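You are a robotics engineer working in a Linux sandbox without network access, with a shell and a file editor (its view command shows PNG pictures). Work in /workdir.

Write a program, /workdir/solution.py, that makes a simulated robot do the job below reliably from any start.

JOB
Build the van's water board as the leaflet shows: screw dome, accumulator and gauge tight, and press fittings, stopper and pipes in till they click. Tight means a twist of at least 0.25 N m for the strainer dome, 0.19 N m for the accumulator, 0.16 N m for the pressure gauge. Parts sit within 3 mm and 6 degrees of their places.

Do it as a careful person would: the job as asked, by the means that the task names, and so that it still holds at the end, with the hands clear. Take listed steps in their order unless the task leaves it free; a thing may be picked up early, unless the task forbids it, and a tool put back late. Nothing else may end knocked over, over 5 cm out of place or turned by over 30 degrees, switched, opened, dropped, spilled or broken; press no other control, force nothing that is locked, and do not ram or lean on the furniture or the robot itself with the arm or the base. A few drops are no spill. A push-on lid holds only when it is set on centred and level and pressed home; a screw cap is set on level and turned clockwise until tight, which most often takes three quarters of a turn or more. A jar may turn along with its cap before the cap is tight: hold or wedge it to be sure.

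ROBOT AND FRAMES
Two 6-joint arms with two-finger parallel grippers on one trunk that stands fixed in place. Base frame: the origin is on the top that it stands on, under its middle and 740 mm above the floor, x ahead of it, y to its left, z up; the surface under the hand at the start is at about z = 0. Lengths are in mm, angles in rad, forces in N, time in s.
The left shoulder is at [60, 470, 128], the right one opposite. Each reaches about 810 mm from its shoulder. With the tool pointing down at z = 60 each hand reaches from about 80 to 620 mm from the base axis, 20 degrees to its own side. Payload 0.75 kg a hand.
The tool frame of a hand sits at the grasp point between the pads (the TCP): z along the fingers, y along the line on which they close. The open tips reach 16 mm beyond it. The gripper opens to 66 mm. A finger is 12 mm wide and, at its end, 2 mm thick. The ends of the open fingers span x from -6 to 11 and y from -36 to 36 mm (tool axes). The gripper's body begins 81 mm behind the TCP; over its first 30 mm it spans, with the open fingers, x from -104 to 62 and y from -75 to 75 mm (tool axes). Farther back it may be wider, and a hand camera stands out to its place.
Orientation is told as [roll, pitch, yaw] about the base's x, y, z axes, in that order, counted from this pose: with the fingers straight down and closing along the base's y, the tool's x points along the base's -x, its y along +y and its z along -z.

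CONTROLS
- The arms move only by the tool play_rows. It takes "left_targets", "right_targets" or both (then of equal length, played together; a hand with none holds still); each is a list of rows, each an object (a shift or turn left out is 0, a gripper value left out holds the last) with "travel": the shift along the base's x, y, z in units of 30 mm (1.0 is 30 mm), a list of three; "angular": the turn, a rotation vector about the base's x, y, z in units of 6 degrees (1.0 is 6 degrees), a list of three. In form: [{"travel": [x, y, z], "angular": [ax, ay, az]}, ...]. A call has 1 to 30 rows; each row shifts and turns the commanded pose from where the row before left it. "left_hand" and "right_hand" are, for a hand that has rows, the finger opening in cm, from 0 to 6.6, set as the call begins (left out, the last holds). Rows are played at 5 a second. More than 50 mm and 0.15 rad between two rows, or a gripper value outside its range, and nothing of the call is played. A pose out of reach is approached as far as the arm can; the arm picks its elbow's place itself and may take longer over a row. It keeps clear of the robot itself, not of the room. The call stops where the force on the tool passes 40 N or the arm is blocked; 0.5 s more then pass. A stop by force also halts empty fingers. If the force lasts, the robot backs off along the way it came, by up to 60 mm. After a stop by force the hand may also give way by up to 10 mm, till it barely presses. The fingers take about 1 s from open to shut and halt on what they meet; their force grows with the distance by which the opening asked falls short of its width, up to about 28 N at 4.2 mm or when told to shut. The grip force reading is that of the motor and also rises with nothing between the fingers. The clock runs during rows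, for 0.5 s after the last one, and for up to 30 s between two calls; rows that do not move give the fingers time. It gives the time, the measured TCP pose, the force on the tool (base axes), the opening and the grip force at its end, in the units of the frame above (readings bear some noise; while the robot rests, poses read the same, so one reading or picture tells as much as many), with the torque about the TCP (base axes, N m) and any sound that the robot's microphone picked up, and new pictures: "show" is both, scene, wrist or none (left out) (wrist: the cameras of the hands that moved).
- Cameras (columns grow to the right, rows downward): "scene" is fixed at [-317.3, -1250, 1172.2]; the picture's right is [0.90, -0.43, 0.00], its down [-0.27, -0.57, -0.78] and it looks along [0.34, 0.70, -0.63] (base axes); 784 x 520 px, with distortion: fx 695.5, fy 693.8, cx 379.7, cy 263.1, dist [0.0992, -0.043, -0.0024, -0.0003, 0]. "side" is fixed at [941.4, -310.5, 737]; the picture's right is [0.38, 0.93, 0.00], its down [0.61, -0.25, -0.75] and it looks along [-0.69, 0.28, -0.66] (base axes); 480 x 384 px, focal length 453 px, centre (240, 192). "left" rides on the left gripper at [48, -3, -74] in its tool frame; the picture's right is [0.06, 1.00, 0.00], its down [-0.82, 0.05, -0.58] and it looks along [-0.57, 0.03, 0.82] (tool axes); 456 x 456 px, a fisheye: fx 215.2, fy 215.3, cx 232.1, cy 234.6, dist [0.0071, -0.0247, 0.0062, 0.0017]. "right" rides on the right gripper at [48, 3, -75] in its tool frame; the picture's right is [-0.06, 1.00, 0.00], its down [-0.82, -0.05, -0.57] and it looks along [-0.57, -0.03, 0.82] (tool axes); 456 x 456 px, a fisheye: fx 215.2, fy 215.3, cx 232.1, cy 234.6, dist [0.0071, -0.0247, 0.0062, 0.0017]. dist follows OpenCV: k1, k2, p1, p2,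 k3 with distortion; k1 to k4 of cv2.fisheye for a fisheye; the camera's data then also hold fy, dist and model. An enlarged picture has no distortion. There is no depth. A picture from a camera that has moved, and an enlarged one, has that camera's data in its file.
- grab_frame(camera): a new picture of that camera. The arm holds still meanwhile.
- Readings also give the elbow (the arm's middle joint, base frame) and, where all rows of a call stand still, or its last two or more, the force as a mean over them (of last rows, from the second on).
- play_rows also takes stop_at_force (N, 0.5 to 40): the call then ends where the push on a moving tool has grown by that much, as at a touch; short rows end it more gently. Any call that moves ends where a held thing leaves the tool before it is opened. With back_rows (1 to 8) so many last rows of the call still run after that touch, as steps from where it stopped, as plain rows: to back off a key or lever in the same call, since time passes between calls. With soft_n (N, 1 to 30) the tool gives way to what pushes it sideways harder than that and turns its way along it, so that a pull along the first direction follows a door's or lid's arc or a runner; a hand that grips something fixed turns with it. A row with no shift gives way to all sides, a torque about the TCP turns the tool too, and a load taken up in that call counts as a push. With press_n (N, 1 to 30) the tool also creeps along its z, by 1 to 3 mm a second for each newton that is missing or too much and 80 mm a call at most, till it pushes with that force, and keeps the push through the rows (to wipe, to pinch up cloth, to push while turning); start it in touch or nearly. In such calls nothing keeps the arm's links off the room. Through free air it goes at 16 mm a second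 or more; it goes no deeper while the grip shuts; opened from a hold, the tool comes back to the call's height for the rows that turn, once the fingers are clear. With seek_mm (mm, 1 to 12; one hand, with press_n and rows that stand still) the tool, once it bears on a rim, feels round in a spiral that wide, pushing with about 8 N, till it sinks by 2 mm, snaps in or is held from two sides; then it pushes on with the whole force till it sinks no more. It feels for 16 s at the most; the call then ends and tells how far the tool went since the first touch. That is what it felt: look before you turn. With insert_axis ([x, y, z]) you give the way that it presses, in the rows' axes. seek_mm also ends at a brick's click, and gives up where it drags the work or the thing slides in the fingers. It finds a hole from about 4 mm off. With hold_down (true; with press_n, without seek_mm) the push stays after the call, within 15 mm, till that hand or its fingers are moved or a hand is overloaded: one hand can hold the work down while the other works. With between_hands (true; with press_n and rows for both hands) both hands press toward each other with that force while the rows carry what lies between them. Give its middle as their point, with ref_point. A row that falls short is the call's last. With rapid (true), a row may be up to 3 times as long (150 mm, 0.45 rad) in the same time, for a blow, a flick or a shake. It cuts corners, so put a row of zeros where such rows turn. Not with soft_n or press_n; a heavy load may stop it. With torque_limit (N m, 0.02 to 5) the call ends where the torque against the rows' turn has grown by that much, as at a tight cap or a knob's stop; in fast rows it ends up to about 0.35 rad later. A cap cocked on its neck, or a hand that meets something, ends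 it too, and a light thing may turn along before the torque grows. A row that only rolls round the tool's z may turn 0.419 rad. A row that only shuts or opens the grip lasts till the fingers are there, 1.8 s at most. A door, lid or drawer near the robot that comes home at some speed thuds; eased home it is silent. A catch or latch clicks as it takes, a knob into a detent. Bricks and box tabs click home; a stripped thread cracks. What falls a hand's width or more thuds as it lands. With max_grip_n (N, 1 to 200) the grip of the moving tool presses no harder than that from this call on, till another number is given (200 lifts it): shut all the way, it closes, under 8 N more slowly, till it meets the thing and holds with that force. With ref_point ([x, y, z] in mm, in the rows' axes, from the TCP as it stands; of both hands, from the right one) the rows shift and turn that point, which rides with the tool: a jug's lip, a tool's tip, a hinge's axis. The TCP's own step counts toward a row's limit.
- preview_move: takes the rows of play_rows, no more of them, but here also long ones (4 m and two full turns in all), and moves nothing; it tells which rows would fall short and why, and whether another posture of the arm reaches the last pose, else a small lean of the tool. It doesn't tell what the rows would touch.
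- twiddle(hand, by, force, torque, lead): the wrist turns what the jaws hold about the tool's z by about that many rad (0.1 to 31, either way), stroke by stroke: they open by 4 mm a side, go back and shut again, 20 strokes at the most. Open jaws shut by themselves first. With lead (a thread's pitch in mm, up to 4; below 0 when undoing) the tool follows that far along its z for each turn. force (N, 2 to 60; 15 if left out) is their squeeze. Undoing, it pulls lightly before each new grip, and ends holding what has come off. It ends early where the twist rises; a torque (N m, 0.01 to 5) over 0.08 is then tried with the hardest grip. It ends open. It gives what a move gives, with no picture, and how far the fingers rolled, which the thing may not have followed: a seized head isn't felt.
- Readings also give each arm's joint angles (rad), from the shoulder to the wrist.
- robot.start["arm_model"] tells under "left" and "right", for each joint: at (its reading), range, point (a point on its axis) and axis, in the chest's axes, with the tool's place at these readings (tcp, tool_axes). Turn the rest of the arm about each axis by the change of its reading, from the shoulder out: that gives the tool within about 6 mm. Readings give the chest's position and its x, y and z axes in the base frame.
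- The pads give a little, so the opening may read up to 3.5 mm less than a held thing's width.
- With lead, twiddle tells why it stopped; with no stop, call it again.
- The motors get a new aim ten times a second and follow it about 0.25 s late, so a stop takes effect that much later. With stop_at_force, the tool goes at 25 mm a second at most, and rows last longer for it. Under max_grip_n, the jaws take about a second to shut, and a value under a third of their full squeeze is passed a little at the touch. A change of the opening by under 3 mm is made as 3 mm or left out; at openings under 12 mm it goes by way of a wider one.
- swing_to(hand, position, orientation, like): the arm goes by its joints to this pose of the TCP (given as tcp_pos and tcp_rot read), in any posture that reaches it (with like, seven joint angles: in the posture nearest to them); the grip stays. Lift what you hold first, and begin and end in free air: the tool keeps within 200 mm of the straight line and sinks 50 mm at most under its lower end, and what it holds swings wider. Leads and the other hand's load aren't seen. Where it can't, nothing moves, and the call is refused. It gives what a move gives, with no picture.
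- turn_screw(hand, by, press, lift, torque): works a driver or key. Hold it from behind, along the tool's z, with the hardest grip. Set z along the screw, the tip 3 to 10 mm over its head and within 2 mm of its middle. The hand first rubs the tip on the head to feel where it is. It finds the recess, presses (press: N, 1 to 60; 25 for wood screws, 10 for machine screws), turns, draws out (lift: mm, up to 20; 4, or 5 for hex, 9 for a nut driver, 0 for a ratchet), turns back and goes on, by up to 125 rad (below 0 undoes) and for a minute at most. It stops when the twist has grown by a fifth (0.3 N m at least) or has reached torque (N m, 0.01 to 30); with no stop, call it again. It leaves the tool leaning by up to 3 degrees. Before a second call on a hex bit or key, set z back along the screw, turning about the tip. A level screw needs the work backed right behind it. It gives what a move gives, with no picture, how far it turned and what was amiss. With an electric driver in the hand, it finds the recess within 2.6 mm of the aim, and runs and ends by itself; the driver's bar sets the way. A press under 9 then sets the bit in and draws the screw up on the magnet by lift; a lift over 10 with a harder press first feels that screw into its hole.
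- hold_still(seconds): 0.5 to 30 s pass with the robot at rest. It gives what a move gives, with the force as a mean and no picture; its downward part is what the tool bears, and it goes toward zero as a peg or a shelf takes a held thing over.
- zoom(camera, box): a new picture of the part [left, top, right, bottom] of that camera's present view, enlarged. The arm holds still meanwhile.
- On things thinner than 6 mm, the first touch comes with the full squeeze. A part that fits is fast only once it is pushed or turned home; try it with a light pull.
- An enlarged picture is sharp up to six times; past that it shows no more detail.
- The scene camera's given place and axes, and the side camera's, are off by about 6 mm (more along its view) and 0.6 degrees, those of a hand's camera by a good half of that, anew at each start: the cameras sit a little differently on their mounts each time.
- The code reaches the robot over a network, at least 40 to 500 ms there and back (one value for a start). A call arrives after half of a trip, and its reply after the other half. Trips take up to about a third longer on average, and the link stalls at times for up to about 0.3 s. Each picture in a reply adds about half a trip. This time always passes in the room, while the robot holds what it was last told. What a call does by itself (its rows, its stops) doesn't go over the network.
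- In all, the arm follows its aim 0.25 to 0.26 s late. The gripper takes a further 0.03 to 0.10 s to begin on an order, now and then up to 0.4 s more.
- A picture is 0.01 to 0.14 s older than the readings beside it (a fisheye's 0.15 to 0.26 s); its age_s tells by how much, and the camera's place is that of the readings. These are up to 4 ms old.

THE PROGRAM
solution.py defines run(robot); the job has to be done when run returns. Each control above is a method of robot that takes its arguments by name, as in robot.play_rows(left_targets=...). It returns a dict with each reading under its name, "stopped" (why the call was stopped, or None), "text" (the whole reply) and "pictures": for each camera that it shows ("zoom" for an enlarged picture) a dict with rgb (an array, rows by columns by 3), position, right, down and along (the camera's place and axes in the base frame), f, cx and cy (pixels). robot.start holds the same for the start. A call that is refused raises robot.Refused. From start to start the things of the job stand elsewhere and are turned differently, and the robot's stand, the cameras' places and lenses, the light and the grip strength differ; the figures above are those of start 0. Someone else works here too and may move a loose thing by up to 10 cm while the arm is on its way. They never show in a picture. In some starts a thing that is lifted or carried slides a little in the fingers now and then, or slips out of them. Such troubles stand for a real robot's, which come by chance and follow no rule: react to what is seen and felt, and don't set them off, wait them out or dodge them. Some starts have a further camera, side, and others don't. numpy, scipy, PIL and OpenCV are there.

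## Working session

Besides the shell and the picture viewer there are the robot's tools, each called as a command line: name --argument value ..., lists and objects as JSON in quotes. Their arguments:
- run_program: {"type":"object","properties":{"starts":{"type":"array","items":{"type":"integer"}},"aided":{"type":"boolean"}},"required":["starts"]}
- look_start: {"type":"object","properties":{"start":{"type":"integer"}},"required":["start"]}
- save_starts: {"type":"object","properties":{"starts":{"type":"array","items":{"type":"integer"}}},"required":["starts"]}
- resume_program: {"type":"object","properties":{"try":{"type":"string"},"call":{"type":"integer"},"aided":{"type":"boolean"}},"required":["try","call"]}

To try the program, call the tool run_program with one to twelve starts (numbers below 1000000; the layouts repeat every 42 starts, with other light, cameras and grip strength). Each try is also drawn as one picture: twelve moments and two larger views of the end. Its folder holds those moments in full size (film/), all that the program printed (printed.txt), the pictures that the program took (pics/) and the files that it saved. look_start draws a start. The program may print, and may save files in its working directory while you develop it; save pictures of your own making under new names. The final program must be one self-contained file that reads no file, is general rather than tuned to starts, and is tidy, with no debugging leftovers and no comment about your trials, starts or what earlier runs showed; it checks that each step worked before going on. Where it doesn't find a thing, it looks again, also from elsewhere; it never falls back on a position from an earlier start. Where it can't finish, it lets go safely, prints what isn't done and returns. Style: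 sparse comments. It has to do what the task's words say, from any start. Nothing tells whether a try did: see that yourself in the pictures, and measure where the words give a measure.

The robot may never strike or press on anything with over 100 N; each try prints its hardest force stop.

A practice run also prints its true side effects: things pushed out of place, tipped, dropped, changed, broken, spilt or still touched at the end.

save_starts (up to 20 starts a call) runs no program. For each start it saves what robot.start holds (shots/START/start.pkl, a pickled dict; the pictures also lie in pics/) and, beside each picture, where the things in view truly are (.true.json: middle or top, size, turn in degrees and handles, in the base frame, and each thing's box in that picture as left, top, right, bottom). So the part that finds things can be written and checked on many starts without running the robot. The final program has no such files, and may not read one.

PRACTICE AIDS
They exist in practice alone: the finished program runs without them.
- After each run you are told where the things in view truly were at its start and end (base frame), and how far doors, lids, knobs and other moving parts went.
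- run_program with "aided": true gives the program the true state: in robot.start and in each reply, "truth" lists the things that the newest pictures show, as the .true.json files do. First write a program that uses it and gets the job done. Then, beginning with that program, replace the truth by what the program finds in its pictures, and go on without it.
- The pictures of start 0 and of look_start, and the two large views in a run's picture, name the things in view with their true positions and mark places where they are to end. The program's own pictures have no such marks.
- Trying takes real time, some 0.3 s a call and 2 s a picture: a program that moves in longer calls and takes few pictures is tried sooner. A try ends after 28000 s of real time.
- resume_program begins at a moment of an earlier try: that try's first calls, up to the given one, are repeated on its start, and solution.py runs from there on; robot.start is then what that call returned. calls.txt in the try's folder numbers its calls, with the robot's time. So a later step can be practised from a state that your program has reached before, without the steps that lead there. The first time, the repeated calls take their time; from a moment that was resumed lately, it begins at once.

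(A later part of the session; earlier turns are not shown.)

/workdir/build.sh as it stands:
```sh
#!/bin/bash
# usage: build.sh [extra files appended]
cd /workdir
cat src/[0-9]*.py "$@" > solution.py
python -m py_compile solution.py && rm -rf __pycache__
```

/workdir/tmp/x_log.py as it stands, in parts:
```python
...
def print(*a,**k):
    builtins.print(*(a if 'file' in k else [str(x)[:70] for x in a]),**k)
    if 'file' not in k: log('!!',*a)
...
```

run_program --starts '[2032,2035,2036,2038,2041,2044,2046,2047,2048,2049,2054,2063]'

```text
start 2032: the program ran to its end; ended at 1670 s after 891 calls; force stops 0; side effects: none; picture: runs/050_start2032/film.png
truly, at the start (base frame, mm): dome seal middle [325.0, 230.0, 19.0], turned -90.0 degrees; strainer screen middle [349.0, 308.0, 31.0], turned 120.0 degrees; strainer dome middle [418.0, 421.0, 32.0], turned 123.0 degrees; accumulator middle [109.0, 56.0, 27.0], turned 176.0 degrees; pressure gauge middle [220.0, 219.0, 32.0], turned 153.0 degrees; check fitting middle [301.0, -385.0, 21.0], turned 158.0 degrees; pipe tail middle [380.0, -320.0, 49.0], turned -90.0 degrees; check fitting middle [487.0, -361.0, 14.0], turned 106.0 degrees; pipe tail middle [380.0, -390.0, 49.0], turned -90.0 degrees; check fitting middle [158.0, -213.0, 12.0], turned -169.0 degrees; pipe tail middle [380.0, -250.0, 49.0], turned -90.0 degrees; port stopper middle [210.0, -466.0, 18.0], turned -97.0 degrees; manifold plate middle [340.0, -20.0, 36.0], turned -90.0 degrees; water kit board middle [330.0, -20.0, 15.0], turned -90.0 degrees; water board leaflet middle [596.0, -25.0, 133.0], turned -91.0 degrees
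truly, at the end (base frame, mm): dome seal middle [381.0, 89.0, 51.0], turned 93.0 degrees; strainer screen middle [382.0, 88.0, 73.0], turned 27.0 degrees; strainer dome middle [381.0, 88.0, 78.0], turned -14.0 degrees; accumulator middle [381.0, -20.0, 107.0], turned 8.0 degrees; pressure gauge middle [381.0, -125.0, 66.0], turned 164.0 degrees; check fitting middle [293.0, 88.0, 67.0], turned -164.0 degrees; pipe tail middle [293.0, 88.0, 119.0], turned 32.0 degrees; check fitting middle [293.0, 16.0, 67.0], turned 91.0 degrees; pipe tail middle [293.0, 16.0, 119.0], turned 68.0 degrees; check fitting middle [293.0, -56.0, 67.0], turned -73.0 degrees; pipe tail middle [293.0, -56.0, 119.0], turned -13.0 degrees; port stopper middle [293.0, -128.0, 55.0], turned -45.0 degrees; orange t-shirt middle [398.0, -757.0, 32.0], its own corners (two of the hem, then the upper outer ends) [[337.0, -761.0, 2.0], [390.0, -755.0, 1.0], [431.0, -858.0, 1.0], [347.0, -682.0, 1.0]], the middle of its top edge [481.0, -766.0, 3.0], 18% lying open
stopper: it is not where it was
The water board is built.

start 2035: the program ran to its end; ended at 1405 s after 772 calls; force stops 0; side effects: none; picture: runs/050_start2035/film.png
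truly, at the start (base frame, mm): dome seal middle [325.0, 230.0, 19.0], turned -90.0 degrees; strainer screen middle [218.0, -50.0, 31.0], turned 84.0 degrees; strainer dome middle [236.0, 286.0, 34.0], turned -91.0 degrees; accumulator middle [599.0, 390.0, 27.0], turned -166.0 degrees; pressure gauge middle [220.0, 371.0, 32.0], turned -130.0 degrees; check fitting middle [480.0, -268.0, 17.0], turned 36.0 degrees; pipe tail middle [380.0, -320.0, 49.0], turned -90.0 degrees; check fitting middle [130.0, -310.0, 12.0], turned 4.0 degrees; pipe tail middle [380.0, -390.0, 49.0], turned -90.0 degrees; check fitting middle [447.0, -435.0, 21.0], turned 162.0 degrees; pipe tail middle [380.0, -250.0, 49.0], turned -90.0 degrees; port stopper middle [340.0, -301.0, 20.0], turned -145.0 degrees; manifold plate middle [340.0, -20.0, 36.0], turned -90.0 degrees; water kit board middle [330.0, -20.0, 15.0], turned -90.0 degrees; water board leaflet middle [588.0, -13.0, 133.0], turned -89.0 degrees
truly, at the end (base frame, mm): dome seal middle [381.0, 87.0, 51.0], turned -15.0 degrees; strainer screen middle [382.0, 87.0, 73.0], turned 124.0 degrees; strainer dome middle [382.0, 87.0, 78.0], turned -95.0 degrees; accumulator middle [381.0, -21.0, 107.0], turned 97.0 degrees; pressure gauge middle [381.0, -126.0, 66.0], turned 149.0 degrees; check fitting middle [294.0, 88.0, 67.0], turned -151.0 degrees; pipe tail middle [294.0, 88.0, 119.0], turned -146.0 degrees; check fitting middle [293.0, 16.0, 67.0], turned -43.0 degrees; pipe tail middle [293.0, 16.0, 119.0], turned -152.0 degrees; check fitting middle [293.0, -56.0, 67.0], turned 168.0 degrees; pipe tail middle [293.0, -56.0, 119.0], turned -139.0 degrees; port stopper middle [293.0, -128.0, 55.0], turned -103.0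 degrees; orange t-shirt middle [399.0, -757.0, 32.0], its own corners (two of the hem, then the upper outer ends) [[337.0, -761.0, 2.0], [390.0, -755.0, 1.0], [432.0, -858.0, 1.0], [348.0, -682.0, 1.0]], the middle of its top edge [481.0, -766.0, 3.0], 18% lying open
truly, parts that move: label printer cover turns from 0 (shut) to 110 (open) degrees: -0 at the start, -0 to -0 on the way, -0 at the end
The water board is built.

start 2036: the program ran to its end; ended at 1204 s after 618 calls; force stops 0; side effects: none; picture: runs/050_start2036/film.png
truly, at the start (base frame, mm): dome seal middle [325.0, 280.0, 19.0], turned -90.0 degrees; strainer screen middle [168.0, 72.0, 15.0], turned -90.0 degrees; strainer dome middle [320.0, 386.0, 34.0], turned -34.0 degrees; accumulator middle [580.0, 320.0, 27.0], turned -166.0 degrees; pressure gauge middle [243.0, 403.0, 32.0], turned 78.0 degrees; check fitting middle [167.0, -285.0, 13.0], turned -66.0 degrees; pipe tail middle [380.0, -270.0, 49.0], turned -90.0 degrees; check fitting middle [205.0, -261.0, 21.0], turned -103.0 degrees; pipe tail middle [380.0, -340.0, 49.0], turned -90.0 degrees; check fitting middle [316.0, -165.0, 21.0], turned -75.0 degrees; pipe tail middle [380.0, -200.0, 49.0], turned -90.0 degrees; port stopper middle [442.0, -245.0, 20.0], turned -32.0 degrees; manifold plate middle [340.0, 30.0, 36.0], turned -90.0 degrees; water kit board middle [330.0, 30.0, 15.0], turned -90.0 degrees; water board leaflet middle [605.0, -3.0, 133.0], turned -90.0 degrees
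truly, at the end (base frame, mm): dome seal middle [382.0, 138.0, 51.0], turned -14.0 degrees; strainer screen middle [382.0, 139.0, 73.0], turned 116.0 degrees; strainer dome middle [382.0, 138.0, 78.0], turned -38.0 degrees; accumulator middle [382.0, 30.0, 107.0], turned 55.0 degrees; pressure gauge middle [382.0, -75.0, 71.0], turned 154.0 degrees; check fitting middle [166.0, -286.0, 13.0], turned -68.0 degrees; pipe tail middle [380.0, -270.0, 49.0], turned -90.0 degrees; check fitting middle [294.0, 66.0, 67.0], turned -126.0 degrees; pipe tail middle [294.0, 66.0, 119.0], turned -164.0 degrees; check fitting middle [294.0, -6.0, 67.0], turned 76.0 degrees; pipe tail middle [294.0, -6.0, 119.0], turned -137.0 degrees; port stopper middle [294.0, -78.0, 55.0], turned 134.0 degrees; orange t-shirt middle [398.0, -707.0, 32.0], its own corners (two of the hem, then the upper outer ends) [[337.0, -711.0, 2.0], [390.0, -705.0, 1.0], [431.0, -808.0, 1.0], [347.0, -632.0, 1.0]], the middle of its top edge [481.0, -716.0, 3.0], 18% lying open
tting: no clear way for the left arm
blue fitting: no clear way for the left arm
blue fitting: no clear way for the left arm
blue fitting: no clear way for the left arm
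blue fitting: no clear way for the left arm
blue fitting: no clear way for the left arm
blue fitting: no clear way for the left arm
blue fitting: no clear way for the left arm
blue fitting: no clear way for the left arm
green fitting: no clear way for the left arm
green fitting: no clear way for the left arm
green fitting: no clear way for the left arm
green fitting: no clear way for the left arm
green fitting: no clear way for the left arm
green fitting: no clear way for the left arm
green fitting: no clear way for the left arm
green fitting: no clear way for the left arm
green fitting: no clear way for the left arm
green fitting: no clear way for the left arm
red fitting: no clear way for the left arm
red fitting: no clear way for the left arm
red fitting: no clear way for the left arm
red fitting: no clear way for the left arm
red fitting: no clear way for the left arm
red fitting: no clear way for the left arm
red fitting: no clear way for the left arm
red fitting: no clear way for the left arm
red fitting: no clear way for the left arm
red fitting: no clear way for the left arm
stopper: no clear way for the left arm
stopper: no clear way for the left arm
stopper: no clear way for the left arm
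stopper: no clear way for the left arm
stopper: no clear way for the left arm
stopper: no clear way for the left arm
stopper: no clear way for the left arm
stopper: no clear way for the left arm
stopper: no clear way for the left arm
stopper: no clear way for the left arm
blue fitting: no clear way for the left arm
blue fitting: no clear way for the left arm
blue fitting: no clear way for the left arm
blue fitting: no clear way for the left arm
blue fitting: no clear way for the left arm
blue fitting: no clear way for the left arm
blue fitting: no clear way for the left arm
blue fitting: no clear way for the left arm
blue fitting: no clear way for the left arm
blue fitting: no clear way for the left arm
green fitting: no clear way for the left arm
green fitting: no clear way for the left arm
green fitting: no clear way for the left arm
green fitting: no clear way for the left arm
green fitting: no clear way for the left arm
green fitting: no clear way for the left arm
green fitting: no clear way for the left arm
green fitting: it slipped out of the fingers
Not done: gauge, blue fitting, blue pipe

start 2038: the program ran to its end; ended at 1617 s after 873 calls; force stops 0; side effects: none; picture: runs/050_start2038/film.png
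truly, at the start (base frame, mm): dome seal middle [325.0, 230.0, 19.0], turned -90.0 degrees; strainer screen middle [206.0, -41.0, 31.0], turned -95.0 degrees; strainer dome middle [224.0, 234.0, 34.0], turned 133.0 degrees; accumulator middle [81.0, 249.0, 27.0], turned 40.0 degrees; pressure gauge middle [315.0, 189.0, 32.0], turned 124.0 degrees; check fitting middle [317.0, -370.0, 21.0], turned -13.0 degrees; pipe tail middle [380.0, -320.0, 49.0], turned -90.0 degrees; check fitting middle [207.0, -125.0, 21.0], turned 22.0 degrees; pipe tail middle [380.0, -390.0, 49.0], turned -90.0 degrees; check fitting middle [374.0, -440.0, 21.0], turned 21.0 degrees; pipe tail middle [380.0, -250.0, 49.0], turned -90.0 degrees; port stopper middle [242.0, -213.0, 20.0], turned -20.0 degrees; manifold plate middle [340.0, -20.0, 36.0], turned -90.0 degrees; water kit board middle [330.0, -20.0, 15.0], turned -90.0 degrees; water board leaflet middle [595.0, -51.0, 133.0], turned -87.0 degrees
truly, at the end (base frame, mm): dome seal middle [381.0, 88.0, 51.0], turned -19.0 degrees; strainer screen middle [382.0, 88.0, 73.0], turned -24.0 degrees; strainer dome middle [382.0, 88.0, 78.0], turned 128.0 degrees; accumulator middle [381.0, -20.0, 107.0], turned -127.0 degrees; pressure gauge middle [381.0, -125.0, 66.0], turned -156.0 degrees; check fitting middle [294.0, 88.0, 67.0], turned 162.0 degrees; pipe tail middle [294.0, 88.0, 119.0], turned 40.0 degrees; check fitting middle [294.0, 16.0, 67.0], turned 172.0 degrees; pipe tail middle [294.0, 16.0, 119.0], turned 71.0 degrees; check fitting middle [293.0, -56.0, 67.0], turned 166.0 degrees; pipe tail middle [293.0, -56.0, 119.0], turned -162.0 degrees; port stopper middle [293.0, -128.0, 55.0], turned -163.0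 degrees; orange t-shirt middle [398.0, -757.0, 32.0], its own corners (two of the hem, then the upper outer ends) [[337.0, -761.0, 2.0], [390.0, -755.0, 1.0], [431.0, -858.0, 1.0], [347.0, -682.0, 1.0]], the middle of its top edge [481.0, -766.0, 3.0], 18% lying open
The water board is built.

start 2041: the program ran to its end; ended at 1629 s after 905 calls; force stops 0; side effects: none; picture: runs/050_start2041/film.png
truly, at the start (base frame, mm): dome seal middle [325.0, 230.0, 19.0], turned -90.0 degrees; strainer screen middle [322.0, 387.0, 31.0], turned -156.0 degrees; strainer dome middle [179.0, 166.0, 32.0], turned 65.0 degrees; accumulator middle [512.0, 523.0, 27.0], turned -123.0 degrees; pressure gauge middle [254.0, 243.0, 32.0], turned -69.0 degrees; check fitting middle [459.0, -323.0, 21.0], turned 39.0 degrees; pipe tail middle [380.0, -320.0, 49.0], turned -90.0 degrees; check fitting middle [216.0, 32.0, 21.0], turned -123.0 degrees; pipe tail middle [380.0, -390.0, 49.0], turned -90.0 degrees; check fitting middle [311.0, -377.0, 21.0], turned 122.0 degrees; pipe tail middle [380.0, -250.0, 49.0], turned -90.0 degrees; port stopper middle [227.0, -388.0, 20.0], turned 113.0 degrees; manifold plate middle [340.0, -20.0, 36.0], turned -90.0 degrees; water kit board middle [330.0, -20.0, 15.0], turned -90.0 degrees; water board leaflet middle [613.0, 79.0, 133.0], turned -90.0 degrees
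truly, at the end (base frame, mm): dome seal middle [382.0, 88.0, 51.0], turned 164.0 degrees; strainer screen middle [381.0, 89.0, 73.0], turned -116.0 degrees; strainer dome middle [382.0, 88.0, 78.0], turned -167.0 degrees; accumulator middle [382.0, -20.0, 107.0], turned 23.0 degrees; pressure gauge middle [382.0, -125.0, 66.0], turned -56.0 degrees; check fitting middle [294.0, 88.0, 67.0], turned 166.0 degrees; pipe tail middle [294.0, 88.0, 119.0], turned 42.0 degrees; check fitting middle [294.0, 16.0, 67.0], turned -150.0 degrees; pipe tail middle [294.0, 16.0, 119.0], turned 64.0 degrees; check fitting middle [294.0, -56.0, 67.0], turned 136.0 degrees; pipe tail middle [294.0, -56.0, 119.0], turned 93.0 degrees; port stopper middle [294.0, -128.0, 55.0], turned -142.0 degrees; orange t-shirt middle [398.0, -757.0, 32.0], its own corners (two of the hem, then the upper outer ends) [[337.0, -761.0, 2.0], [390.0, -755.0, 1.0], [431.0, -858.0, 1.0], [347.0, -682.0, 1.0]], the middle of its top edge [481.0, -766.0, 3.0], 18% lying open
truly, parts that move: label printer cover turns from 0 (shut) to 110 (open) degrees: -0 at the start, -0 to -0 on the way, -0 at the end
accumulator: it does not show in the hand
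The water board is built.

start 2044: the program ran to its end; ended at 1744 s after 999 calls; force stops 2, the hardest at 42 N; side effects: none; picture: runs/050_start2044/film.png
truly, at the start (base frame, mm): dome seal middle [325.0, 230.0, 19.0], turned -90.0 degrees; strainer screen middle [414.0, 389.0, 31.0], turned -159.0 degrees; strainer dome middle [325.0, 385.0, 34.0], turned 102.0 degrees; accumulator middle [201.0, 354.0, 36.0], turned 102.0 degrees; pressure gauge middle [569.0, 255.0, 17.0], turned -42.0 degrees; check fitting middle [425.0, -413.0, 21.0], turned -18.0 degrees; pipe tail middle [380.0, -320.0, 49.0], turned -90.0 degrees; check fitting middle [217.0, -425.0, 21.0], turned 159.0 degrees; pipe tail middle [380.0, -390.0, 49.0], turned -90.0 degrees; check fitting middle [359.0, -426.0, 21.0], turned 111.0 degrees; pipe tail middle [380.0, -250.0, 49.0], turned -90.0 degrees; port stopper middle [209.0, -214.0, 20.0], turned 6.0 degrees; manifold plate middle [340.0, -20.0, 36.0], turned -90.0 degrees; water kit board middle [330.0, -20.0, 15.0], turned -90.0 degrees; water board leaflet middle [601.0, -136.0, 133.0], turned -92.0 degrees
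truly, at the end (base frame, mm): dome seal middle [381.0, 88.0, 51.0], turned -13.0 degrees; strainer screen middle [381.0, 88.0, 73.0], turned -42.0 degrees; strainer dome middle [381.0, 88.0, 78.0], turned 99.0 degrees; accumulator middle [381.0, -20.0, 107.0], turned -158.0 degrees; pressure gauge middle [381.0, -125.0, 66.0], turned 87.0 degrees; check fitting middle [293.0, 88.0, 67.0], turned 160.0 degrees; pipe tail middle [293.0, 88.0, 119.0], turned -137.0 degrees; check fitting middle [293.0, 16.0, 67.0], turned -162.0 degrees; pipe tail middle [293.0, 16.0, 119.0], turned 175.0 degrees; check fitting middle [293.0, -56.0, 67.0], turned -148.0 degrees; pipe tail middle [293.0, -56.0, 119.0], turned -73.0 degrees; port stopper middle [293.0, -128.0, 55.0], turned -49.0 degrees; orange t-shirt middle [398.0, -757.0, 32.0], its own corners (two of the hem, then the upper outer ends) [[337.0, -761.0, 2.0], [390.0, -755.0, 1.0], [431.0, -858.0, 1.0], [347.0, -682.0, 1.0]], the middle of its top edge [481.0, -766.0, 3.0], 18% lying open
stopper: it is not where it was
stopper: stopped in row 4 (right hand): the force on the tool passed its limit at 42 N (the readings are from after the stop); the commanded pose is now the measured one
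stopper: stopped in row 5 (right hand): the force on the tool passed its limit at 42 N (the readings are from after the stop); the commanded pose is now the measured one
The water board is built.

start 2046: the program ran to its end; ended at 1837 s after 848 calls; force stops 0; side effects: none; picture: runs/050_start2046/film.png
truly, at the start (base frame, mm): dome seal middle [325.0, 230.0, 19.0], turned -90.0 degrees; strainer screen middle [499.0, 219.0, 15.0], turned -89.0 degrees; strainer dome middle [180.0, 332.0, 32.0], turned -167.0 degrees; accumulator middle [220.0, 206.0, 36.0], turned 64.0 degrees; pressure gauge middle [303.0, 398.0, 32.0], turned -58.0 degrees; check fitting middle [208.0, -251.0, 21.0], turned -155.0 degrees; pipe tail middle [380.0, -320.0, 49.0], turned -90.0 degrees; check fitting middle [289.0, -441.0, 21.0], turned 151.0 degrees; pipe tail middle [380.0, -390.0, 49.0], turned -90.0 degrees; check fitting middle [446.0, -441.0, 21.0], turned -130.0 degrees; pipe tail middle [380.0, -250.0, 49.0], turned -90.0 degrees; port stopper middle [458.0, -251.0, 20.0], turned -159.0 degrees; manifold plate middle [340.0, -20.0, 36.0], turned -90.0 degrees; water kit board middle [330.0, -20.0, 15.0], turned -90.0 degrees; water board leaflet middle [596.0, -53.0, 133.0], turned -91.0 degrees
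truly, at the end (base frame, mm): dome seal middle [382.0, 88.0, 51.0], turned 90.0 degrees; strainer screen middle [382.0, 88.0, 73.0], turned 18.0 degrees; strainer dome middle [382.0, 88.0, 78.0], turned -67.0 degrees; accumulator middle [382.0, -20.0, 107.0], turned -175.0 degrees; pressure gauge middle [381.0, -125.0, 66.0], turned 24.0 degrees; check fitting middle [294.0, 88.0, 67.0], turned -66.0 degrees; pipe tail middle [294.0, 88.0, 119.0], turned -137.0 degrees; check fitting middle [294.0, 16.0, 67.0], turned -135.0 degrees; pipe tail middle [294.0, 16.0, 119.0], turned -161.0 degrees; check fitting middle [293.0, -56.0, 67.0], turned 177.0 degrees; pipe tail middle [293.0, -56.0, 119.0], turned -32.0 degrees; port stopper middle [293.0, -128.0, 55.0], turned -104.0 degrees; orange t-shirt middle [398.0, -757.0, 32.0], its own corners (two of the hem, then the upper outer ends) [[337.0, -761.0, 2.0], [390.0, -755.0, 1.0], [431.0, -858.0, 1.0], [347.0, -682.0, 1.0]], the middle of its top edge [481.0, -766.0, 3.0], 18% lying open
gauge: it is not where it was
green fitting: it is not where it was
The water board is built.

start 2047: the program ran to its end; ended at 1574 s after 859 calls; force stops 0; side effects: none; picture: runs/050_start2047/film.png
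truly, at the start (base frame, mm): dome seal middle [325.0, 180.0, 19.0], turned -90.0 degrees; strainer screen middle [283.0, 346.0, 31.0], turned -1.0 degrees; strainer dome middle [239.0, 162.0, 34.0], turned -43.0 degrees; accumulator middle [410.0, 180.0, 81.0], turned -90.0 degrees; pressure gauge middle [411.0, 382.0, 17.0], turned -64.0 degrees; check fitting middle [417.0, -320.0, 21.0], turned 170.0 degrees; pipe tail middle [380.0, -370.0, 49.0], turned -90.0 degrees; check fitting middle [326.0, -300.0, 21.0], turned 63.0 degrees; pipe tail middle [380.0, -440.0, 49.0], turned -90.0 degrees; check fitting middle [413.0, -477.0, 21.0], turned 96.0 degrees; pipe tail middle [380.0, -300.0, 49.0], turned -90.0 degrees; port stopper middle [479.0, -300.0, 13.0], turned 37.0 degrees; manifold plate middle [340.0, -70.0, 36.0], turned -90.0 degrees; water kit board middle [330.0, -70.0, 15.0], turned -90.0 degrees; water board leaflet middle [594.0, -44.0, 133.0], turned -87.0 degrees
truly, at the end (base frame, mm): dome seal middle [382.0, 39.0, 51.0], turned -90.0 degrees; strainer screen middle [381.0, 38.0, 73.0], turned 55.0 degrees; strainer dome middle [381.0, 38.0, 78.0], turned -48.0 degrees; accumulator middle [381.0, -70.0, 107.0], turned -43.0 degrees; pressure gauge middle [381.0, -175.0, 66.0], turned -68.0 degrees; check fitting middle [293.0, 38.0, 67.0], turned -179.0 degrees; pipe tail middle [293.0, 38.0, 119.0], turned -156.0 degrees; check fitting middle [293.0, -34.0, 67.0], turned 166.0 degrees; pipe tail middle [293.0, -34.0, 119.0], turned -35.0 degrees; check fitting middle [293.0, -106.0, 67.0], turned 151.0 degrees; pipe tail middle [293.0, -106.0, 119.0], turned 150.0 degrees; port stopper middle [293.0, -178.0, 55.0], turned -135.0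 degrees; orange t-shirt middle [398.0, -807.0, 32.0], its own corners (two of the hem, then the upper outer ends) [[337.0, -811.0, 2.0], [390.0, -805.0, 1.0], [431.0, -908.0, 1.0], [347.0, -732.0, 1.0]], the middle of its top edge [481.0, -816.0, 3.0], 18% lying open
truly, parts that move: label printer cover turns from 0 (shut) to 110 (open) degrees: -0 at the start, -0 to -0 on the way, -0 at the end
dome: it is not where it was
The water board is built.

start 2048: the program ran to its end; ended at 1496 s after 789 calls; force stops 0; side effects: none; picture: runs/050_start2048/film.png
truly, at the start (base frame, mm): dome seal middle [325.0, 230.0, 19.0], turned -90.0 degrees; strainer screen middle [157.0, -47.0, 15.0], turned -91.0 degrees; strainer dome middle [203.0, 144.0, 34.0], turned -174.0 degrees; accumulator middle [611.0, 166.0, 27.0], turned 170.0 degrees; pressure gauge middle [299.0, 180.0, 32.0], turned -81.0 degrees; check fitting middle [427.0, -306.0, 21.0], turned -42.0 degrees; pipe tail middle [380.0, -320.0, 49.0], turned -90.0 degrees; check fitting middle [220.0, 52.0, 21.0], turned -116.0 degrees; pipe tail middle [380.0, -390.0, 49.0], turned -90.0 degrees; check fitting middle [365.0, -472.0, 13.0], turned -159.0 degrees; pipe tail middle [380.0, -250.0, 49.0], turned -90.0 degrees; port stopper middle [224.0, -234.0, 20.0], turned -57.0 degrees; manifold plate middle [340.0, -20.0, 36.0], turned -90.0 degrees; water kit board middle [330.0, -20.0, 15.0], turned -90.0 degrees; water board leaflet middle [600.0, -118.0, 133.0], turned -93.0 degrees
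truly, at the end (base frame, mm): dome seal middle [381.0, 89.0, 51.0], turned -50.0 degrees; strainer screen middle [381.0, 88.0, 73.0], turned 131.0 degrees; strainer dome middle [381.0, 88.0, 78.0], turned -177.0 degrees; accumulator middle [381.0, -20.0, 107.0], turned -158.0 degrees; pressure gauge middle [382.0, -125.0, 66.0], turned -41.0 degrees; check fitting middle [293.0, 88.0, 67.0], turned -137.0 degrees; pipe tail middle [293.0, 88.0, 119.0], turned 31.0 degrees; check fitting middle [293.0, 16.0, 67.0], turned 164.0 degrees; pipe tail middle [293.0, 16.0, 119.0], turned -151.0 degrees; check fitting middle [293.0, -56.0, 67.0], turned -45.0 degrees; pipe tail middle [293.0, -56.0, 119.0], turned 165.0 degrees; port stopper middle [294.0, -128.0, 55.0], turned -77.0 degrees; orange t-shirt middle [398.0, -757.0, 32.0], its own corners (two of the hem, then the upper outer ends) [[337.0, -761.0, 2.0], [390.0, -755.0, 1.0], [431.0, -858.0, 1.0], [347.0, -682.0, 1.0]], the middle of its top edge [481.0, -766.0, 3.0], 18% lying open
The water board is built.

start 2049: the program ran to its end; ended at 1794 s after 907 calls; force stops 0; side effects: none; picture: runs/050_start2049/film.png
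truly, at the start (base frame, mm): dome seal middle [325.0, 280.0, 19.0], turned -90.0 degrees; strainer screen middle [256.0, 451.0, 31.0], turned -164.0 degrees; strainer dome middle [358.0, 363.0, 34.0], turned -57.0 degrees; accumulator middle [200.0, 184.0, 37.0], turned 57.0 degrees; pressure gauge middle [526.0, 338.0, 23.0], turned -28.0 degrees; check fitting middle [440.0, -201.0, 21.0], turned 131.0 degrees; pipe tail middle [380.0, -270.0, 49.0], turned -90.0 degrees; check fitting middle [295.0, -376.0, 21.0], turned -165.0 degrees; pipe tail middle [380.0, -340.0, 49.0], turned -90.0 degrees; check fitting middle [321.0, -237.0, 21.0], turned 124.0 degrees; pipe tail middle [380.0, -200.0, 49.0], turned -90.0 degrees; port stopper middle [452.0, -260.0, 20.0], turned -142.0 degrees; manifold plate middle [340.0, 30.0, 36.0], turned -90.0 degrees; water kit board middle [330.0, 30.0, 15.0], turned -90.0 degrees; water board leaflet middle [602.0, 27.0, 133.0], turned -91.0 degrees
truly, at the end (base frame, mm): dome seal middle [382.0, 138.0, 51.0], turned 148.0 degrees; strainer screen middle [381.0, 138.0, 73.0], turned -74.0 degrees; strainer dome middle [382.0, 138.0, 78.0], turned -84.0 degrees; accumulator middle [382.0, 30.0, 107.0], turned -170.0 degrees; pressure gauge middle [382.0, -75.0, 66.0], turned 51.0 degrees; check fitting middle [294.0, 138.0, 67.0], turned -163.0 degrees; pipe tail middle [294.0, 138.0, 119.0], turned -124.0 degrees; check fitting middle [294.0, 66.0, 67.0], turned -155.0 degrees; pipe tail middle [294.0, 66.0, 119.0], turned -149.0 degrees; check fitting middle [294.0, -6.0, 67.0], turned -97.0 degrees; pipe tail middle [294.0, -6.0, 119.0], turned 137.0 degrees; port stopper middle [294.0, -78.0, 55.0], turned -99.0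 degrees; orange t-shirt middle [398.0, -707.0, 32.0], its own corners (two of the hem, then the upper outer ends) [[337.0, -711.0, 2.0], [390.0, -705.0, 1.0], [431.0, -808.0, 1.0], [347.0, -632.0, 1.0]], the middle of its top edge [481.0, -716.0, 3.0], 18% lying open
truly, parts that move: label printer cover turns from 0 (shut) to 110 (open) degrees: -0 at the start, -0 to -0 on the way, -0 at the end
The water board is built.

start 2054: the program ran to its end; ended at 1544 s after 808 calls; force stops 0; side effects: none; picture: runs/050_start2054/film.png
truly, at the start (base frame, mm): dome seal middle [325.0, 230.0, 19.0], turned -90.0 degrees; strainer screen middle [282.0, 309.0, 31.0], turned -47.0 degrees; strainer dome middle [309.0, 385.0, 34.0], turned -113.0 degrees; accumulator middle [178.0, 64.0, 34.0], turned 123.0 degrees; pressure gauge middle [450.0, 374.0, 32.0], turned -109.0 degrees; check fitting middle [341.0, -272.0, 21.0], turned -33.0 degrees; pipe tail middle [380.0, -320.0, 49.0], turned -90.0 degrees; check fitting middle [191.0, -113.0, 21.0], turned -45.0 degrees; pipe tail middle [380.0, -390.0, 49.0], turned -90.0 degrees; check fitting middle [214.0, -188.0, 21.0], turned -160.0 degrees; pipe tail middle [380.0, -250.0, 49.0], turned -90.0 degrees; port stopper middle [272.0, -461.0, 13.0], turned -56.0 degrees; manifold plate middle [340.0, -20.0, 36.0], turned -90.0 degrees; water kit board middle [330.0, -20.0, 15.0], turned -90.0 degrees; water board leaflet middle [592.0, -17.0, 133.0], turned -90.0 degrees
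truly, at the end (base frame, mm): dome seal middle [381.0, 88.0, 51.0], turned -18.0 degrees; strainer screen middle [381.0, 88.0, 73.0], turned -129.0 degrees; strainer dome middle [381.0, 87.0, 78.0], turned -116.0 degrees; accumulator middle [381.0, -21.0, 107.0], turned -157.0 degrees; pressure gauge middle [381.0, -126.0, 66.0], turned -37.0 degrees; check fitting middle [293.0, 88.0, 67.0], turned -150.0 degrees; pipe tail middle [293.0, 88.0, 119.0], turned -138.0 degrees; check fitting middle [293.0, 16.0, 67.0], turned 179.0 degrees; pipe tail middle [293.0, 16.0, 119.0], turned 63.0 degrees; check fitting middle [293.0, -56.0, 67.0], turned 179.0 degrees; pipe tail middle [293.0, -56.0, 119.0], turned 150.0 degrees; port stopper middle [293.0, -128.0, 55.0], turned -120.0 degrees; orange t-shirt middle [398.0, -757.0, 32.0], its own corners (two of the hem, then the upper outer ends) [[337.0, -761.0, 2.0], [390.0, -755.0, 1.0], [431.0, -858.0, 1.0], [347.0, -682.0, 1.0]], the middle of its top edge [481.0, -766.0, 3.0], 18% lying open
truly, parts that move: label printer cover turns from 0 (shut) to 110 (open) degrees: -0 at the start, -0 to -0 on the way, -0 at the end
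The water board is built.

start 2063: the program ran to its end; ended at 1636 s after 874 calls; force stops 0; side effects: none; picture: runs/050_start2063/film.png
truly, at the start (base frame, mm): dome seal middle [325.0, 230.0, 19.0], turned -90.0 degrees; strainer screen middle [492.0, 399.0, 15.0], turned 90.0 degrees; strainer dome middle [202.0, 363.0, 34.0], turned -20.0 degrees; accumulator middle [292.0, 324.0, 36.0], turned -106.0 degrees; pressure gauge middle [452.0, 290.0, 32.0], turned 88.0 degrees; check fitting middle [439.0, -243.0, 21.0], turned 137.0 degrees; pipe tail middle [380.0, -320.0, 49.0], turned -90.0 degrees; check fitting middle [303.0, -364.0, 21.0], turned -11.0 degrees; pipe tail middle [380.0, -390.0, 49.0], turned -90.0 degrees; check fitting middle [439.0, -407.0, 21.0], turned -177.0 degrees; pipe tail middle [380.0, -250.0, 49.0], turned -90.0 degrees; port stopper middle [195.0, -277.0, 20.0], turned 46.0 degrees; manifold plate middle [340.0, -20.0, 36.0], turned -90.0 degrees; water kit board middle [330.0, -20.0, 15.0], turned -90.0 degrees; water board leaflet middle [610.0, 5.0, 133.0], turned -90.0 degrees
truly, at the end (base frame, mm): dome seal middle [381.0, 88.0, 51.0], turned 94.0 degrees; strainer screen middle [382.0, 87.0, 73.0], turned -49.0 degrees; strainer dome middle [381.0, 88.0, 78.0], turned -160.0 degrees; accumulator middle [381.0, -20.0, 107.0], turned -174.0 degrees; pressure gauge middle [381.0, -125.0, 66.0], turned 37.0 degrees; check fitting middle [293.0, 88.0, 67.0], turned -149.0 degrees; pipe tail middle [293.0, 88.0, 119.0], turned 40.0 degrees; check fitting middle [293.0, 16.0, 67.0], turned -150.0 degrees; pipe tail middle [293.0, 16.0, 119.0], turned -138.0 degrees; check fitting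 middle [293.0, -56.0, 67.0], turned 135.0 degrees; pipe tail middle [293.0, -56.0, 119.0], turned 173.0 degrees; port stopper middle [293.0, -128.0, 55.0], turned -121.0 degrees; orange t-shirt middle [398.0, -757.0, 32.0], its own corners (two of the hem, then the upper outer ends) [[337.0, -761.0, 2.0], [390.0, -755.0, 1.0], [431.0, -858.0, 1.0], [347.0, -682.0, 1.0]], the middle of its top edge [481.0, -766.0, 3.0], 18% lying open
truly, parts that move: label printer cover turns from 0 (shut) to 110 (open) degrees: -0 at the start, -0 to -0 on the way, -0 at the end
The water board is built.
```

```bash
cd /workdir; uniq -c runs/050_start2036/printed.txt; ls runs/050_start2036 runs/050_start2036/pics | head -30; wc -l runs/050_start2036/calls.txt; sed -n 1,5p runs/050_start2036/calls.txt | cut -c1-200
```

```text
     19 gauge: no clear way for the left arm
     10 blue fitting: no clear way for the left arm
     10 green fitting: no clear way for the left arm
     10 red fitting: no clear way for the left arm
     10 stopper: no clear way for the left arm
     10 blue fitting: no clear way for the left arm
      7 green fitting: no clear way for the left arm
      1 green fitting: it slipped out of the fingers
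      1 Not done: gauge, blue fitting, blue pipe
runs/050_start2036:
calls.txt
film
film.png
pics
printed.txt
solution.py

runs/050_start2036/pics:
000_left.json
000_left.png
000_right.json
000_right.png
000_scene.json
000_scene.png
000_side.json
000_side.png
004_left.json
004_left.png
006_left.json
006_left.png
009_left.json
009_left.png
011_left.json
011_left.png
014_left.json
014_left.png
016_left.json
016_left.png
020_right.json
618 runs/050_start2036/calls.txt
1 4.4 s play_rows
2 8.0 s play_rows
3 8.1 s grab_frame
4 11.2 s play_rows
5 11.3 s grab_frame
```

View /workdir/runs/050_start2036/film.png

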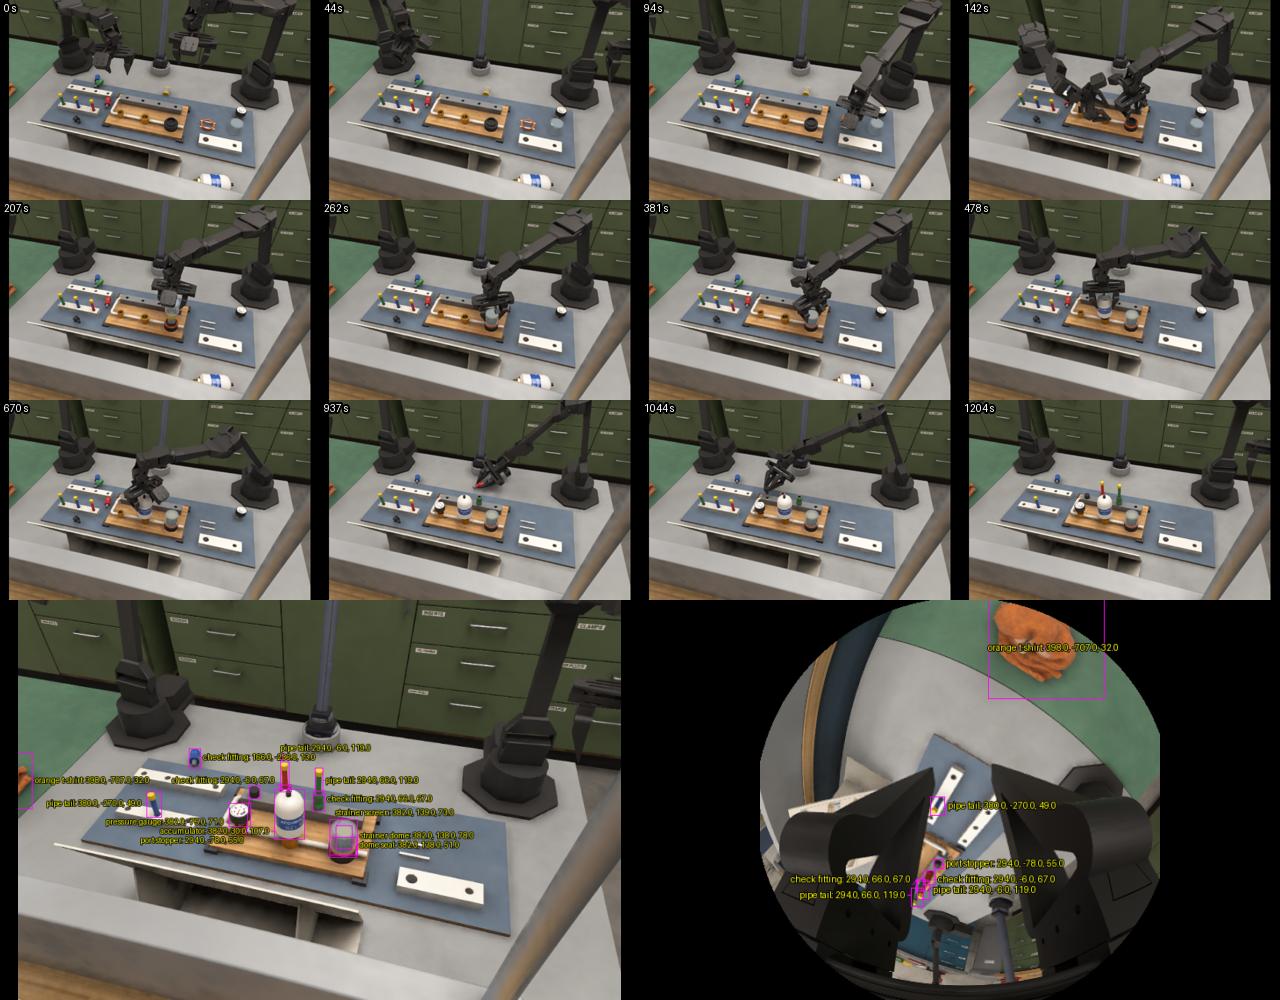

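```bash
cd /workdir; awk '{d=$2-p; if(d>12) print $0, d; p=$2}' runs/050_start2036/calls.txt; cat tmp/x_peek.py | head -30; ls runs/050_start2036/pics | grep png | tr '\n' ' '
```

```text
27 82.5 s play_rows 33.5
401 799.0 s play_rows 36.7


def run(robot):
    rng = np.random.default_rng(4)
    out = open("drops.txt", "w")
    def tr():
        t = [t for t in robot.grab_frame(camera="right")["truth"] if t["name"] == "strainer dome"]
        return np.int32(np.r_[np.array(t[0]["centre"]) - [382, 88, 84], t[0]["tilt"], t[0]["yaw"]]) if t else np.full(5, 99)
    state = dict(robot.start, sounds=[])
    robot.start["pictures"] = robot.grab_frame(camera="left")["pictures"]
    arm = Arm(robot, "left", state)
    T0 = shifted(arm.T, -tr()[:3])
    @contextlib.contextmanager
    def step(tag):
        try: yield
        except Trouble as e: line.append("STOP " + tag + " " + str(e)[8:17] + " " + "".join(re.findall(r"\d+ N", str(e))))
    def turned(T, a): return nudged(T, np.r_[0, 0, 0, 0, 0, -a])
    for k in range(45):
        line = [k]
        off = spin(2, rng.uniform(0, 7)) @ X * rng.uniform(1, 4) * (k > 0)
        tool = shifted(T0, off)
        with step("reach"): arm.reach(shifted(tool, 5 * Z), 0.7)
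        line += [(arm.T[:3, 3] - T0[:3, 3]).round(1), tr()]
        with step("lower"): arm.glide(tool, step=2, push=2)
        line += [(arm.T[:3, 3] - T0[:3, 3]).round(1), tr()[:4]]
        a = [0.15, 0.3, 0.5][k % 3]
        with step("turn"): arm.glide(turned(tool, a), step=5, push=2)
        z = arm.T[2, 3]; b = tr(); line += [a, b]
        with step("pull"): arm.glide(shifted(turned(tool, a), 6 * Z), step=3, push=0)
        line += [round(arm.T[2, 3] - z, 1), tr()[:4]]
000_left.png 000_right.png 000_scene.png 000_side.png 004_left.png 006_left.png 009_left.png 011_left.png 014_left.png 016_left.png 020_right.png 023_right.png 025_right.png 028_right.png 030_right.png 033_right.png 038_left.png 046_left.png 049_right.png 051_left.png 052_right.png 058_left.png 059_right.png 065_left.png 077_left.png 080_right.png 084_left.png 091_left.png 093_right.png 095_left.png 096_right.png 108_left.png 109_right.png 114_left.png 121_left.png 123_right.png 125_left.png 126_right.png 138_left.png 139_right.png 143_left.png 222_left.png 224_right.png 228_left.png 236_left.png 239_right.png 242_left.png 243_right.png 253_left.png 254_right.png 258_left.png 415_left.png 417_right.png 421_left.png 428_left.png 430_right.png 432_left.png 433_right.png 443_left.png 444_right.png 450_right.png 461_right.png 463_right.png 465_right.png 468_right.png 477_right.png 479_left.png 481_right.png 482_left.png 494_right.png 495_left.png 500_right.png 506_right.png 511_right.png 514_left.png 516_left.png 518_left.png 521_left.png 530_left.png 532_right.png 534_left.png 535_right.png 546_left.png 547_right.png 553_right.png 562_right.png 567_right.png 572_left.png 580_left.png 582_right.png 584_left.png 585_right.png 592_left.png 593_right.png 597_right.png 608_right.png 610_left.png 615_right.png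 623_right.png 625_left.png 627_right.png 628_left.png 640_right.png 641_left.png 645_right.png 653_right.png 655_left.png 657_right.png 658_left.png 667_right.png 668_left.png 
```

```bash
cd /workdir; sed -n 370,420p runs/050_start2036/calls.txt | tr '\n' ';'; cat tmp/mont.py; cat runs/050_start2036/pics/443_left.json runs/050_start2036/pics/444_right.json; python tmp/mont.py runs/050_start2036/pics/{432_left,433_right,443_left,444_right}.png
```

```text
370 711.7 s play_rows;371 718.3 s play_rows;372 718.3 s grab_frame;373 722.1 s play_rows;374 722.2 s grab_frame;375 726.7 s play_rows;376 727.9 s play_rows;377 731.5 s play_rows;378 731.6 s grab_frame;379 733.0 s play_rows;380 734.8 s play_rows;381 736.8 s play_rows;382 738.6 s play_rows;383 745.0 s play_rows;384 745.1 s grab_frame;385 748.4 s play_rows;386 748.5 s grab_frame;387 750.1 s play_rows;388 750.2 s grab_frame;389 750.4 s grab_frame;390 751.9 s play_rows;391 752.8 s play_rows;392 753.8 s play_rows;393 754.8 s play_rows;394 756.4 s play_rows;395 757.4 s play_rows;396 759.0 s play_rows;397 760.2 s play_rows;398 762.0 s play_rows;399 762.1 s grab_frame;400 762.3 s grab_frame;401 799.0 s play_rows;402 801.6 s play_rows;403 803.2 s play_rows;404 807.2 s play_rows;405 807.3 s grab_frame;406 808.8 s play_rows;407 810.6 s play_rows;408 811.6 s play_rows;409 813.4 s play_rows;410 815.2 s play_rows;411 817.4 s play_rows;412 818.6 s play_rows;413 820.4 s play_rows;414 822.0 s play_rows;415 823.6 s play_rows;416 823.7 s grab_frame;417 828.8 s play_rows;418 828.9 s grab_frame;419 835.6 s play_rows;420 835.7 s grab_frame;import numpy as np, cv2
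from PIL import Image
def montage(ims,cols,path='/workdir/tmp/a.png',labels=None,scale=1.0):
    ims=[np.ascontiguousarray(i if i.ndim==3 else np.dstack([i]*3)).astype(np.uint8) for i in ims]
    if scale!=1: ims=[cv2.resize(i,None,fx=scale,fy=scale,interpolation=cv2.INTER_AREA if scale<1 else cv2.INTER_CUBIC) for i in ims]
    h=max(i.shape[0] for i in ims); w=max(i.shape[1] for i in ims); rows=(len(ims)+cols-1)//cols
    W=np.zeros((h*rows,w*cols,3),np.uint8)
    for k,i in enumerate(ims):
        i=i.copy()
        if labels: cv2.putText(i,str(labels[k]),(4,16),0,0.5,(255,0,255),1,cv2.LINE_AA)
        W[h*(k//cols):h*(k//cols)+i.shape[0],w*(k%cols):w*(k%cols)+i.shape[1]]=i
    Image.fromarray(W).save(path)
{"position": [341.7, -2.4, 185.7], "right": [0.8358, 0.5491, 0.002], "down": [0.3254, -0.4983, 0.8037], "along": [0.4423, -0.6711, -0.5951], "f": 215.2, "cx": 232.1, "cy": 234.6, "fy": 215.3, "dist": [0.0071, -0.0247, 0.0062, 0.0017], "model": "fisheye", "age_s": 0.19}{"position": [451.0, -237.9, 212.6], "right": [-0.9351, -0.352, 0.0414], "down": [-0.1124, 0.4055, 0.9072], "along": [-0.3361, 0.8437, -0.4186], "f": 215.2, "cx": 232.1, "cy": 234.6, "fy": 215.3, "dist": [0.0071, -0.0247, 0.0062, 0.0017], "model": "fisheye", "age_s": 0.222}
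```

```bash
cd /workdir; cat > tmp/x_dump.py <<'E'


def run(robot):
    st=dict(robot.start); st['pictures']={c:robot.grab_frame(camera=c)['pictures'][c] for c in ('left','right')}
    pickle.dump(st,open('state.pkl','wb'))
    builtins.print(st['left_joint angles'],st['right_joint angles'],st['left_tcp_pos'],st['left_grip_width'])
E
./build.sh tmp/x_log.py tmp/x_dump.py; cat tmp/t16.py
```

```text
from dev import *
def load(run,v): return pickle.load(open(f'/workdir/runs/{run}/v{v}.pkl','rb'))
def crop(v,P,size=60,solids=None,scene=None,px=380):
    uv=v.project(P); h=size*v.focal[0]/norm(P-v.eye); k=px/2/h
    M=np.array([[k,0,px/2-uv[0]*k],[0,k,px/2-uv[1]*k]])
    im=np.ascontiguousarray(np.clip(cv2.warpAffine(v.rgb+(1-v.usable[...,None])*[0,25,0],M,(px,px),flags=cv2.INTER_CUBIC),0,255).astype(np.uint8))
    for s in solids or []:
        p,_=s.edges(apply(inv(s.T),v.eye))
        for u in v.project(apply(s.T,p)): cv2.circle(im,tuple(np.int32((M@np.r_[u,1])*16)),8,(0,255,255),-1,cv2.LINE_AA,4)
    return im
def cell(run,v):
    d=load(run,v); n=int(run.split('start')[1]); c=Job(FakeRobot(n%42)); c.state.update(d['state'])
    c.leaflet=LEAFLET.placed(d['leaflet']) if d['leaflet'] is not None else None
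    for k,T in d['parts'].items(): c.parts[k].T=T; c.parts[k].seen=T is not None; c.parts[k].done=k in d['done']
    for a,e,(h,H) in zip(c.arms,d['errors'],d['held']): a.errors=e; a.held=h and c.parts[h]; a.hold=H
    for a,x in zip(c.arms,d.get('cal',())): a.doubt,a.sightings,a.mount=x
    return c
if __name__=='__main__':
    run,name=sys.argv[1:3]; ims=[]; size=float(os.environ.get('S',60))
    for v in map(int,sys.argv[3:]):
        d=load(run,v); p=[p for p in kit() if p.name==name][0]; p.T=d['parts'][name]
        ims.append(crop(unpack(d['view']),p.centre,size,[p]))
    montage(ims,4)
```

resume_program --try "050_start2036" --call 398 --aided true

```text
start 2036: the program ran to its end; ended at 762 s after 2 calls; force stops 0; side effects: none; picture: runs/051_start2036/film.png
truly, at the start (base frame, mm): dome seal middle [325.0, 280.0, 19.0], turned -90.0 degrees; strainer screen middle [168.0, 72.0, 15.0], turned -90.0 degrees; strainer dome middle [320.0, 386.0, 34.0], turned -34.0 degrees; accumulator middle [580.0, 320.0, 27.0], turned -166.0 degrees; pressure gauge middle [243.0, 403.0, 32.0], turned 78.0 degrees; check fitting middle [167.0, -285.0, 13.0], turned -66.0 degrees; pipe tail middle [380.0, -270.0, 49.0], turned -90.0 degrees; check fitting middle [205.0, -261.0, 21.0], turned -103.0 degrees; pipe tail middle [380.0, -340.0, 49.0], turned -90.0 degrees; check fitting middle [316.0, -165.0, 21.0], turned -75.0 degrees; pipe tail middle [380.0, -200.0, 49.0], turned -90.0 degrees; port stopper middle [442.0, -245.0, 20.0], turned -32.0 degrees; manifold plate middle [340.0, 30.0, 36.0], turned -90.0 degrees; water kit board middle [330.0, 30.0, 15.0], turned -90.0 degrees; water board leaflet middle [605.0, -3.0, 133.0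], turned -90.0 degrees
truly, at the end (base frame, mm): dome seal middle [382.0, 138.0, 51.0], turned -14.0 degrees; strainer screen middle [382.0, 139.0, 73.0], turned 116.0 degrees; strainer dome middle [382.0, 138.0, 78.0], turned -38.0 degrees; accumulator middle [382.0, 30.0, 107.0], turned 55.0 degrees; pressure gauge middle [382.0, -75.0, 71.0], turned 154.0 degrees; check fitting middle [166.0, -286.0, 13.0], turned -67.0 degrees; pipe tail middle [380.0, -270.0, 49.0], turned -90.0 degrees; check fitting middle [205.0, -261.0, 21.0], turned -103.0 degrees; pipe tail middle [380.0, -340.0, 49.0], turned -90.0 degrees; check fitting middle [316.0, -165.0, 21.0], turned -75.0 degrees; pipe tail middle [380.0, -200.0, 49.0], turned -90.0 degrees; port stopper middle [442.0, -245.0, 20.0], turned -32.0 degrees; manifold plate middle [340.0, 30.0, 36.0], turned -90.0 degrees; water kit board middle [330.0, 30.0, 15.0], turned -90.0 degrees; water board leaflet middle [605.0, -3.0, 133.0], turned -90.0 degrees
[1.033, 0.806, 0.0, 0.675, -0.016, 1.34, -0.016] [0.489, 0.356, 0.0, 1.358, 0.532, 1.419, -1.571] [379.6, -60.5, 129.5] 60.4
```

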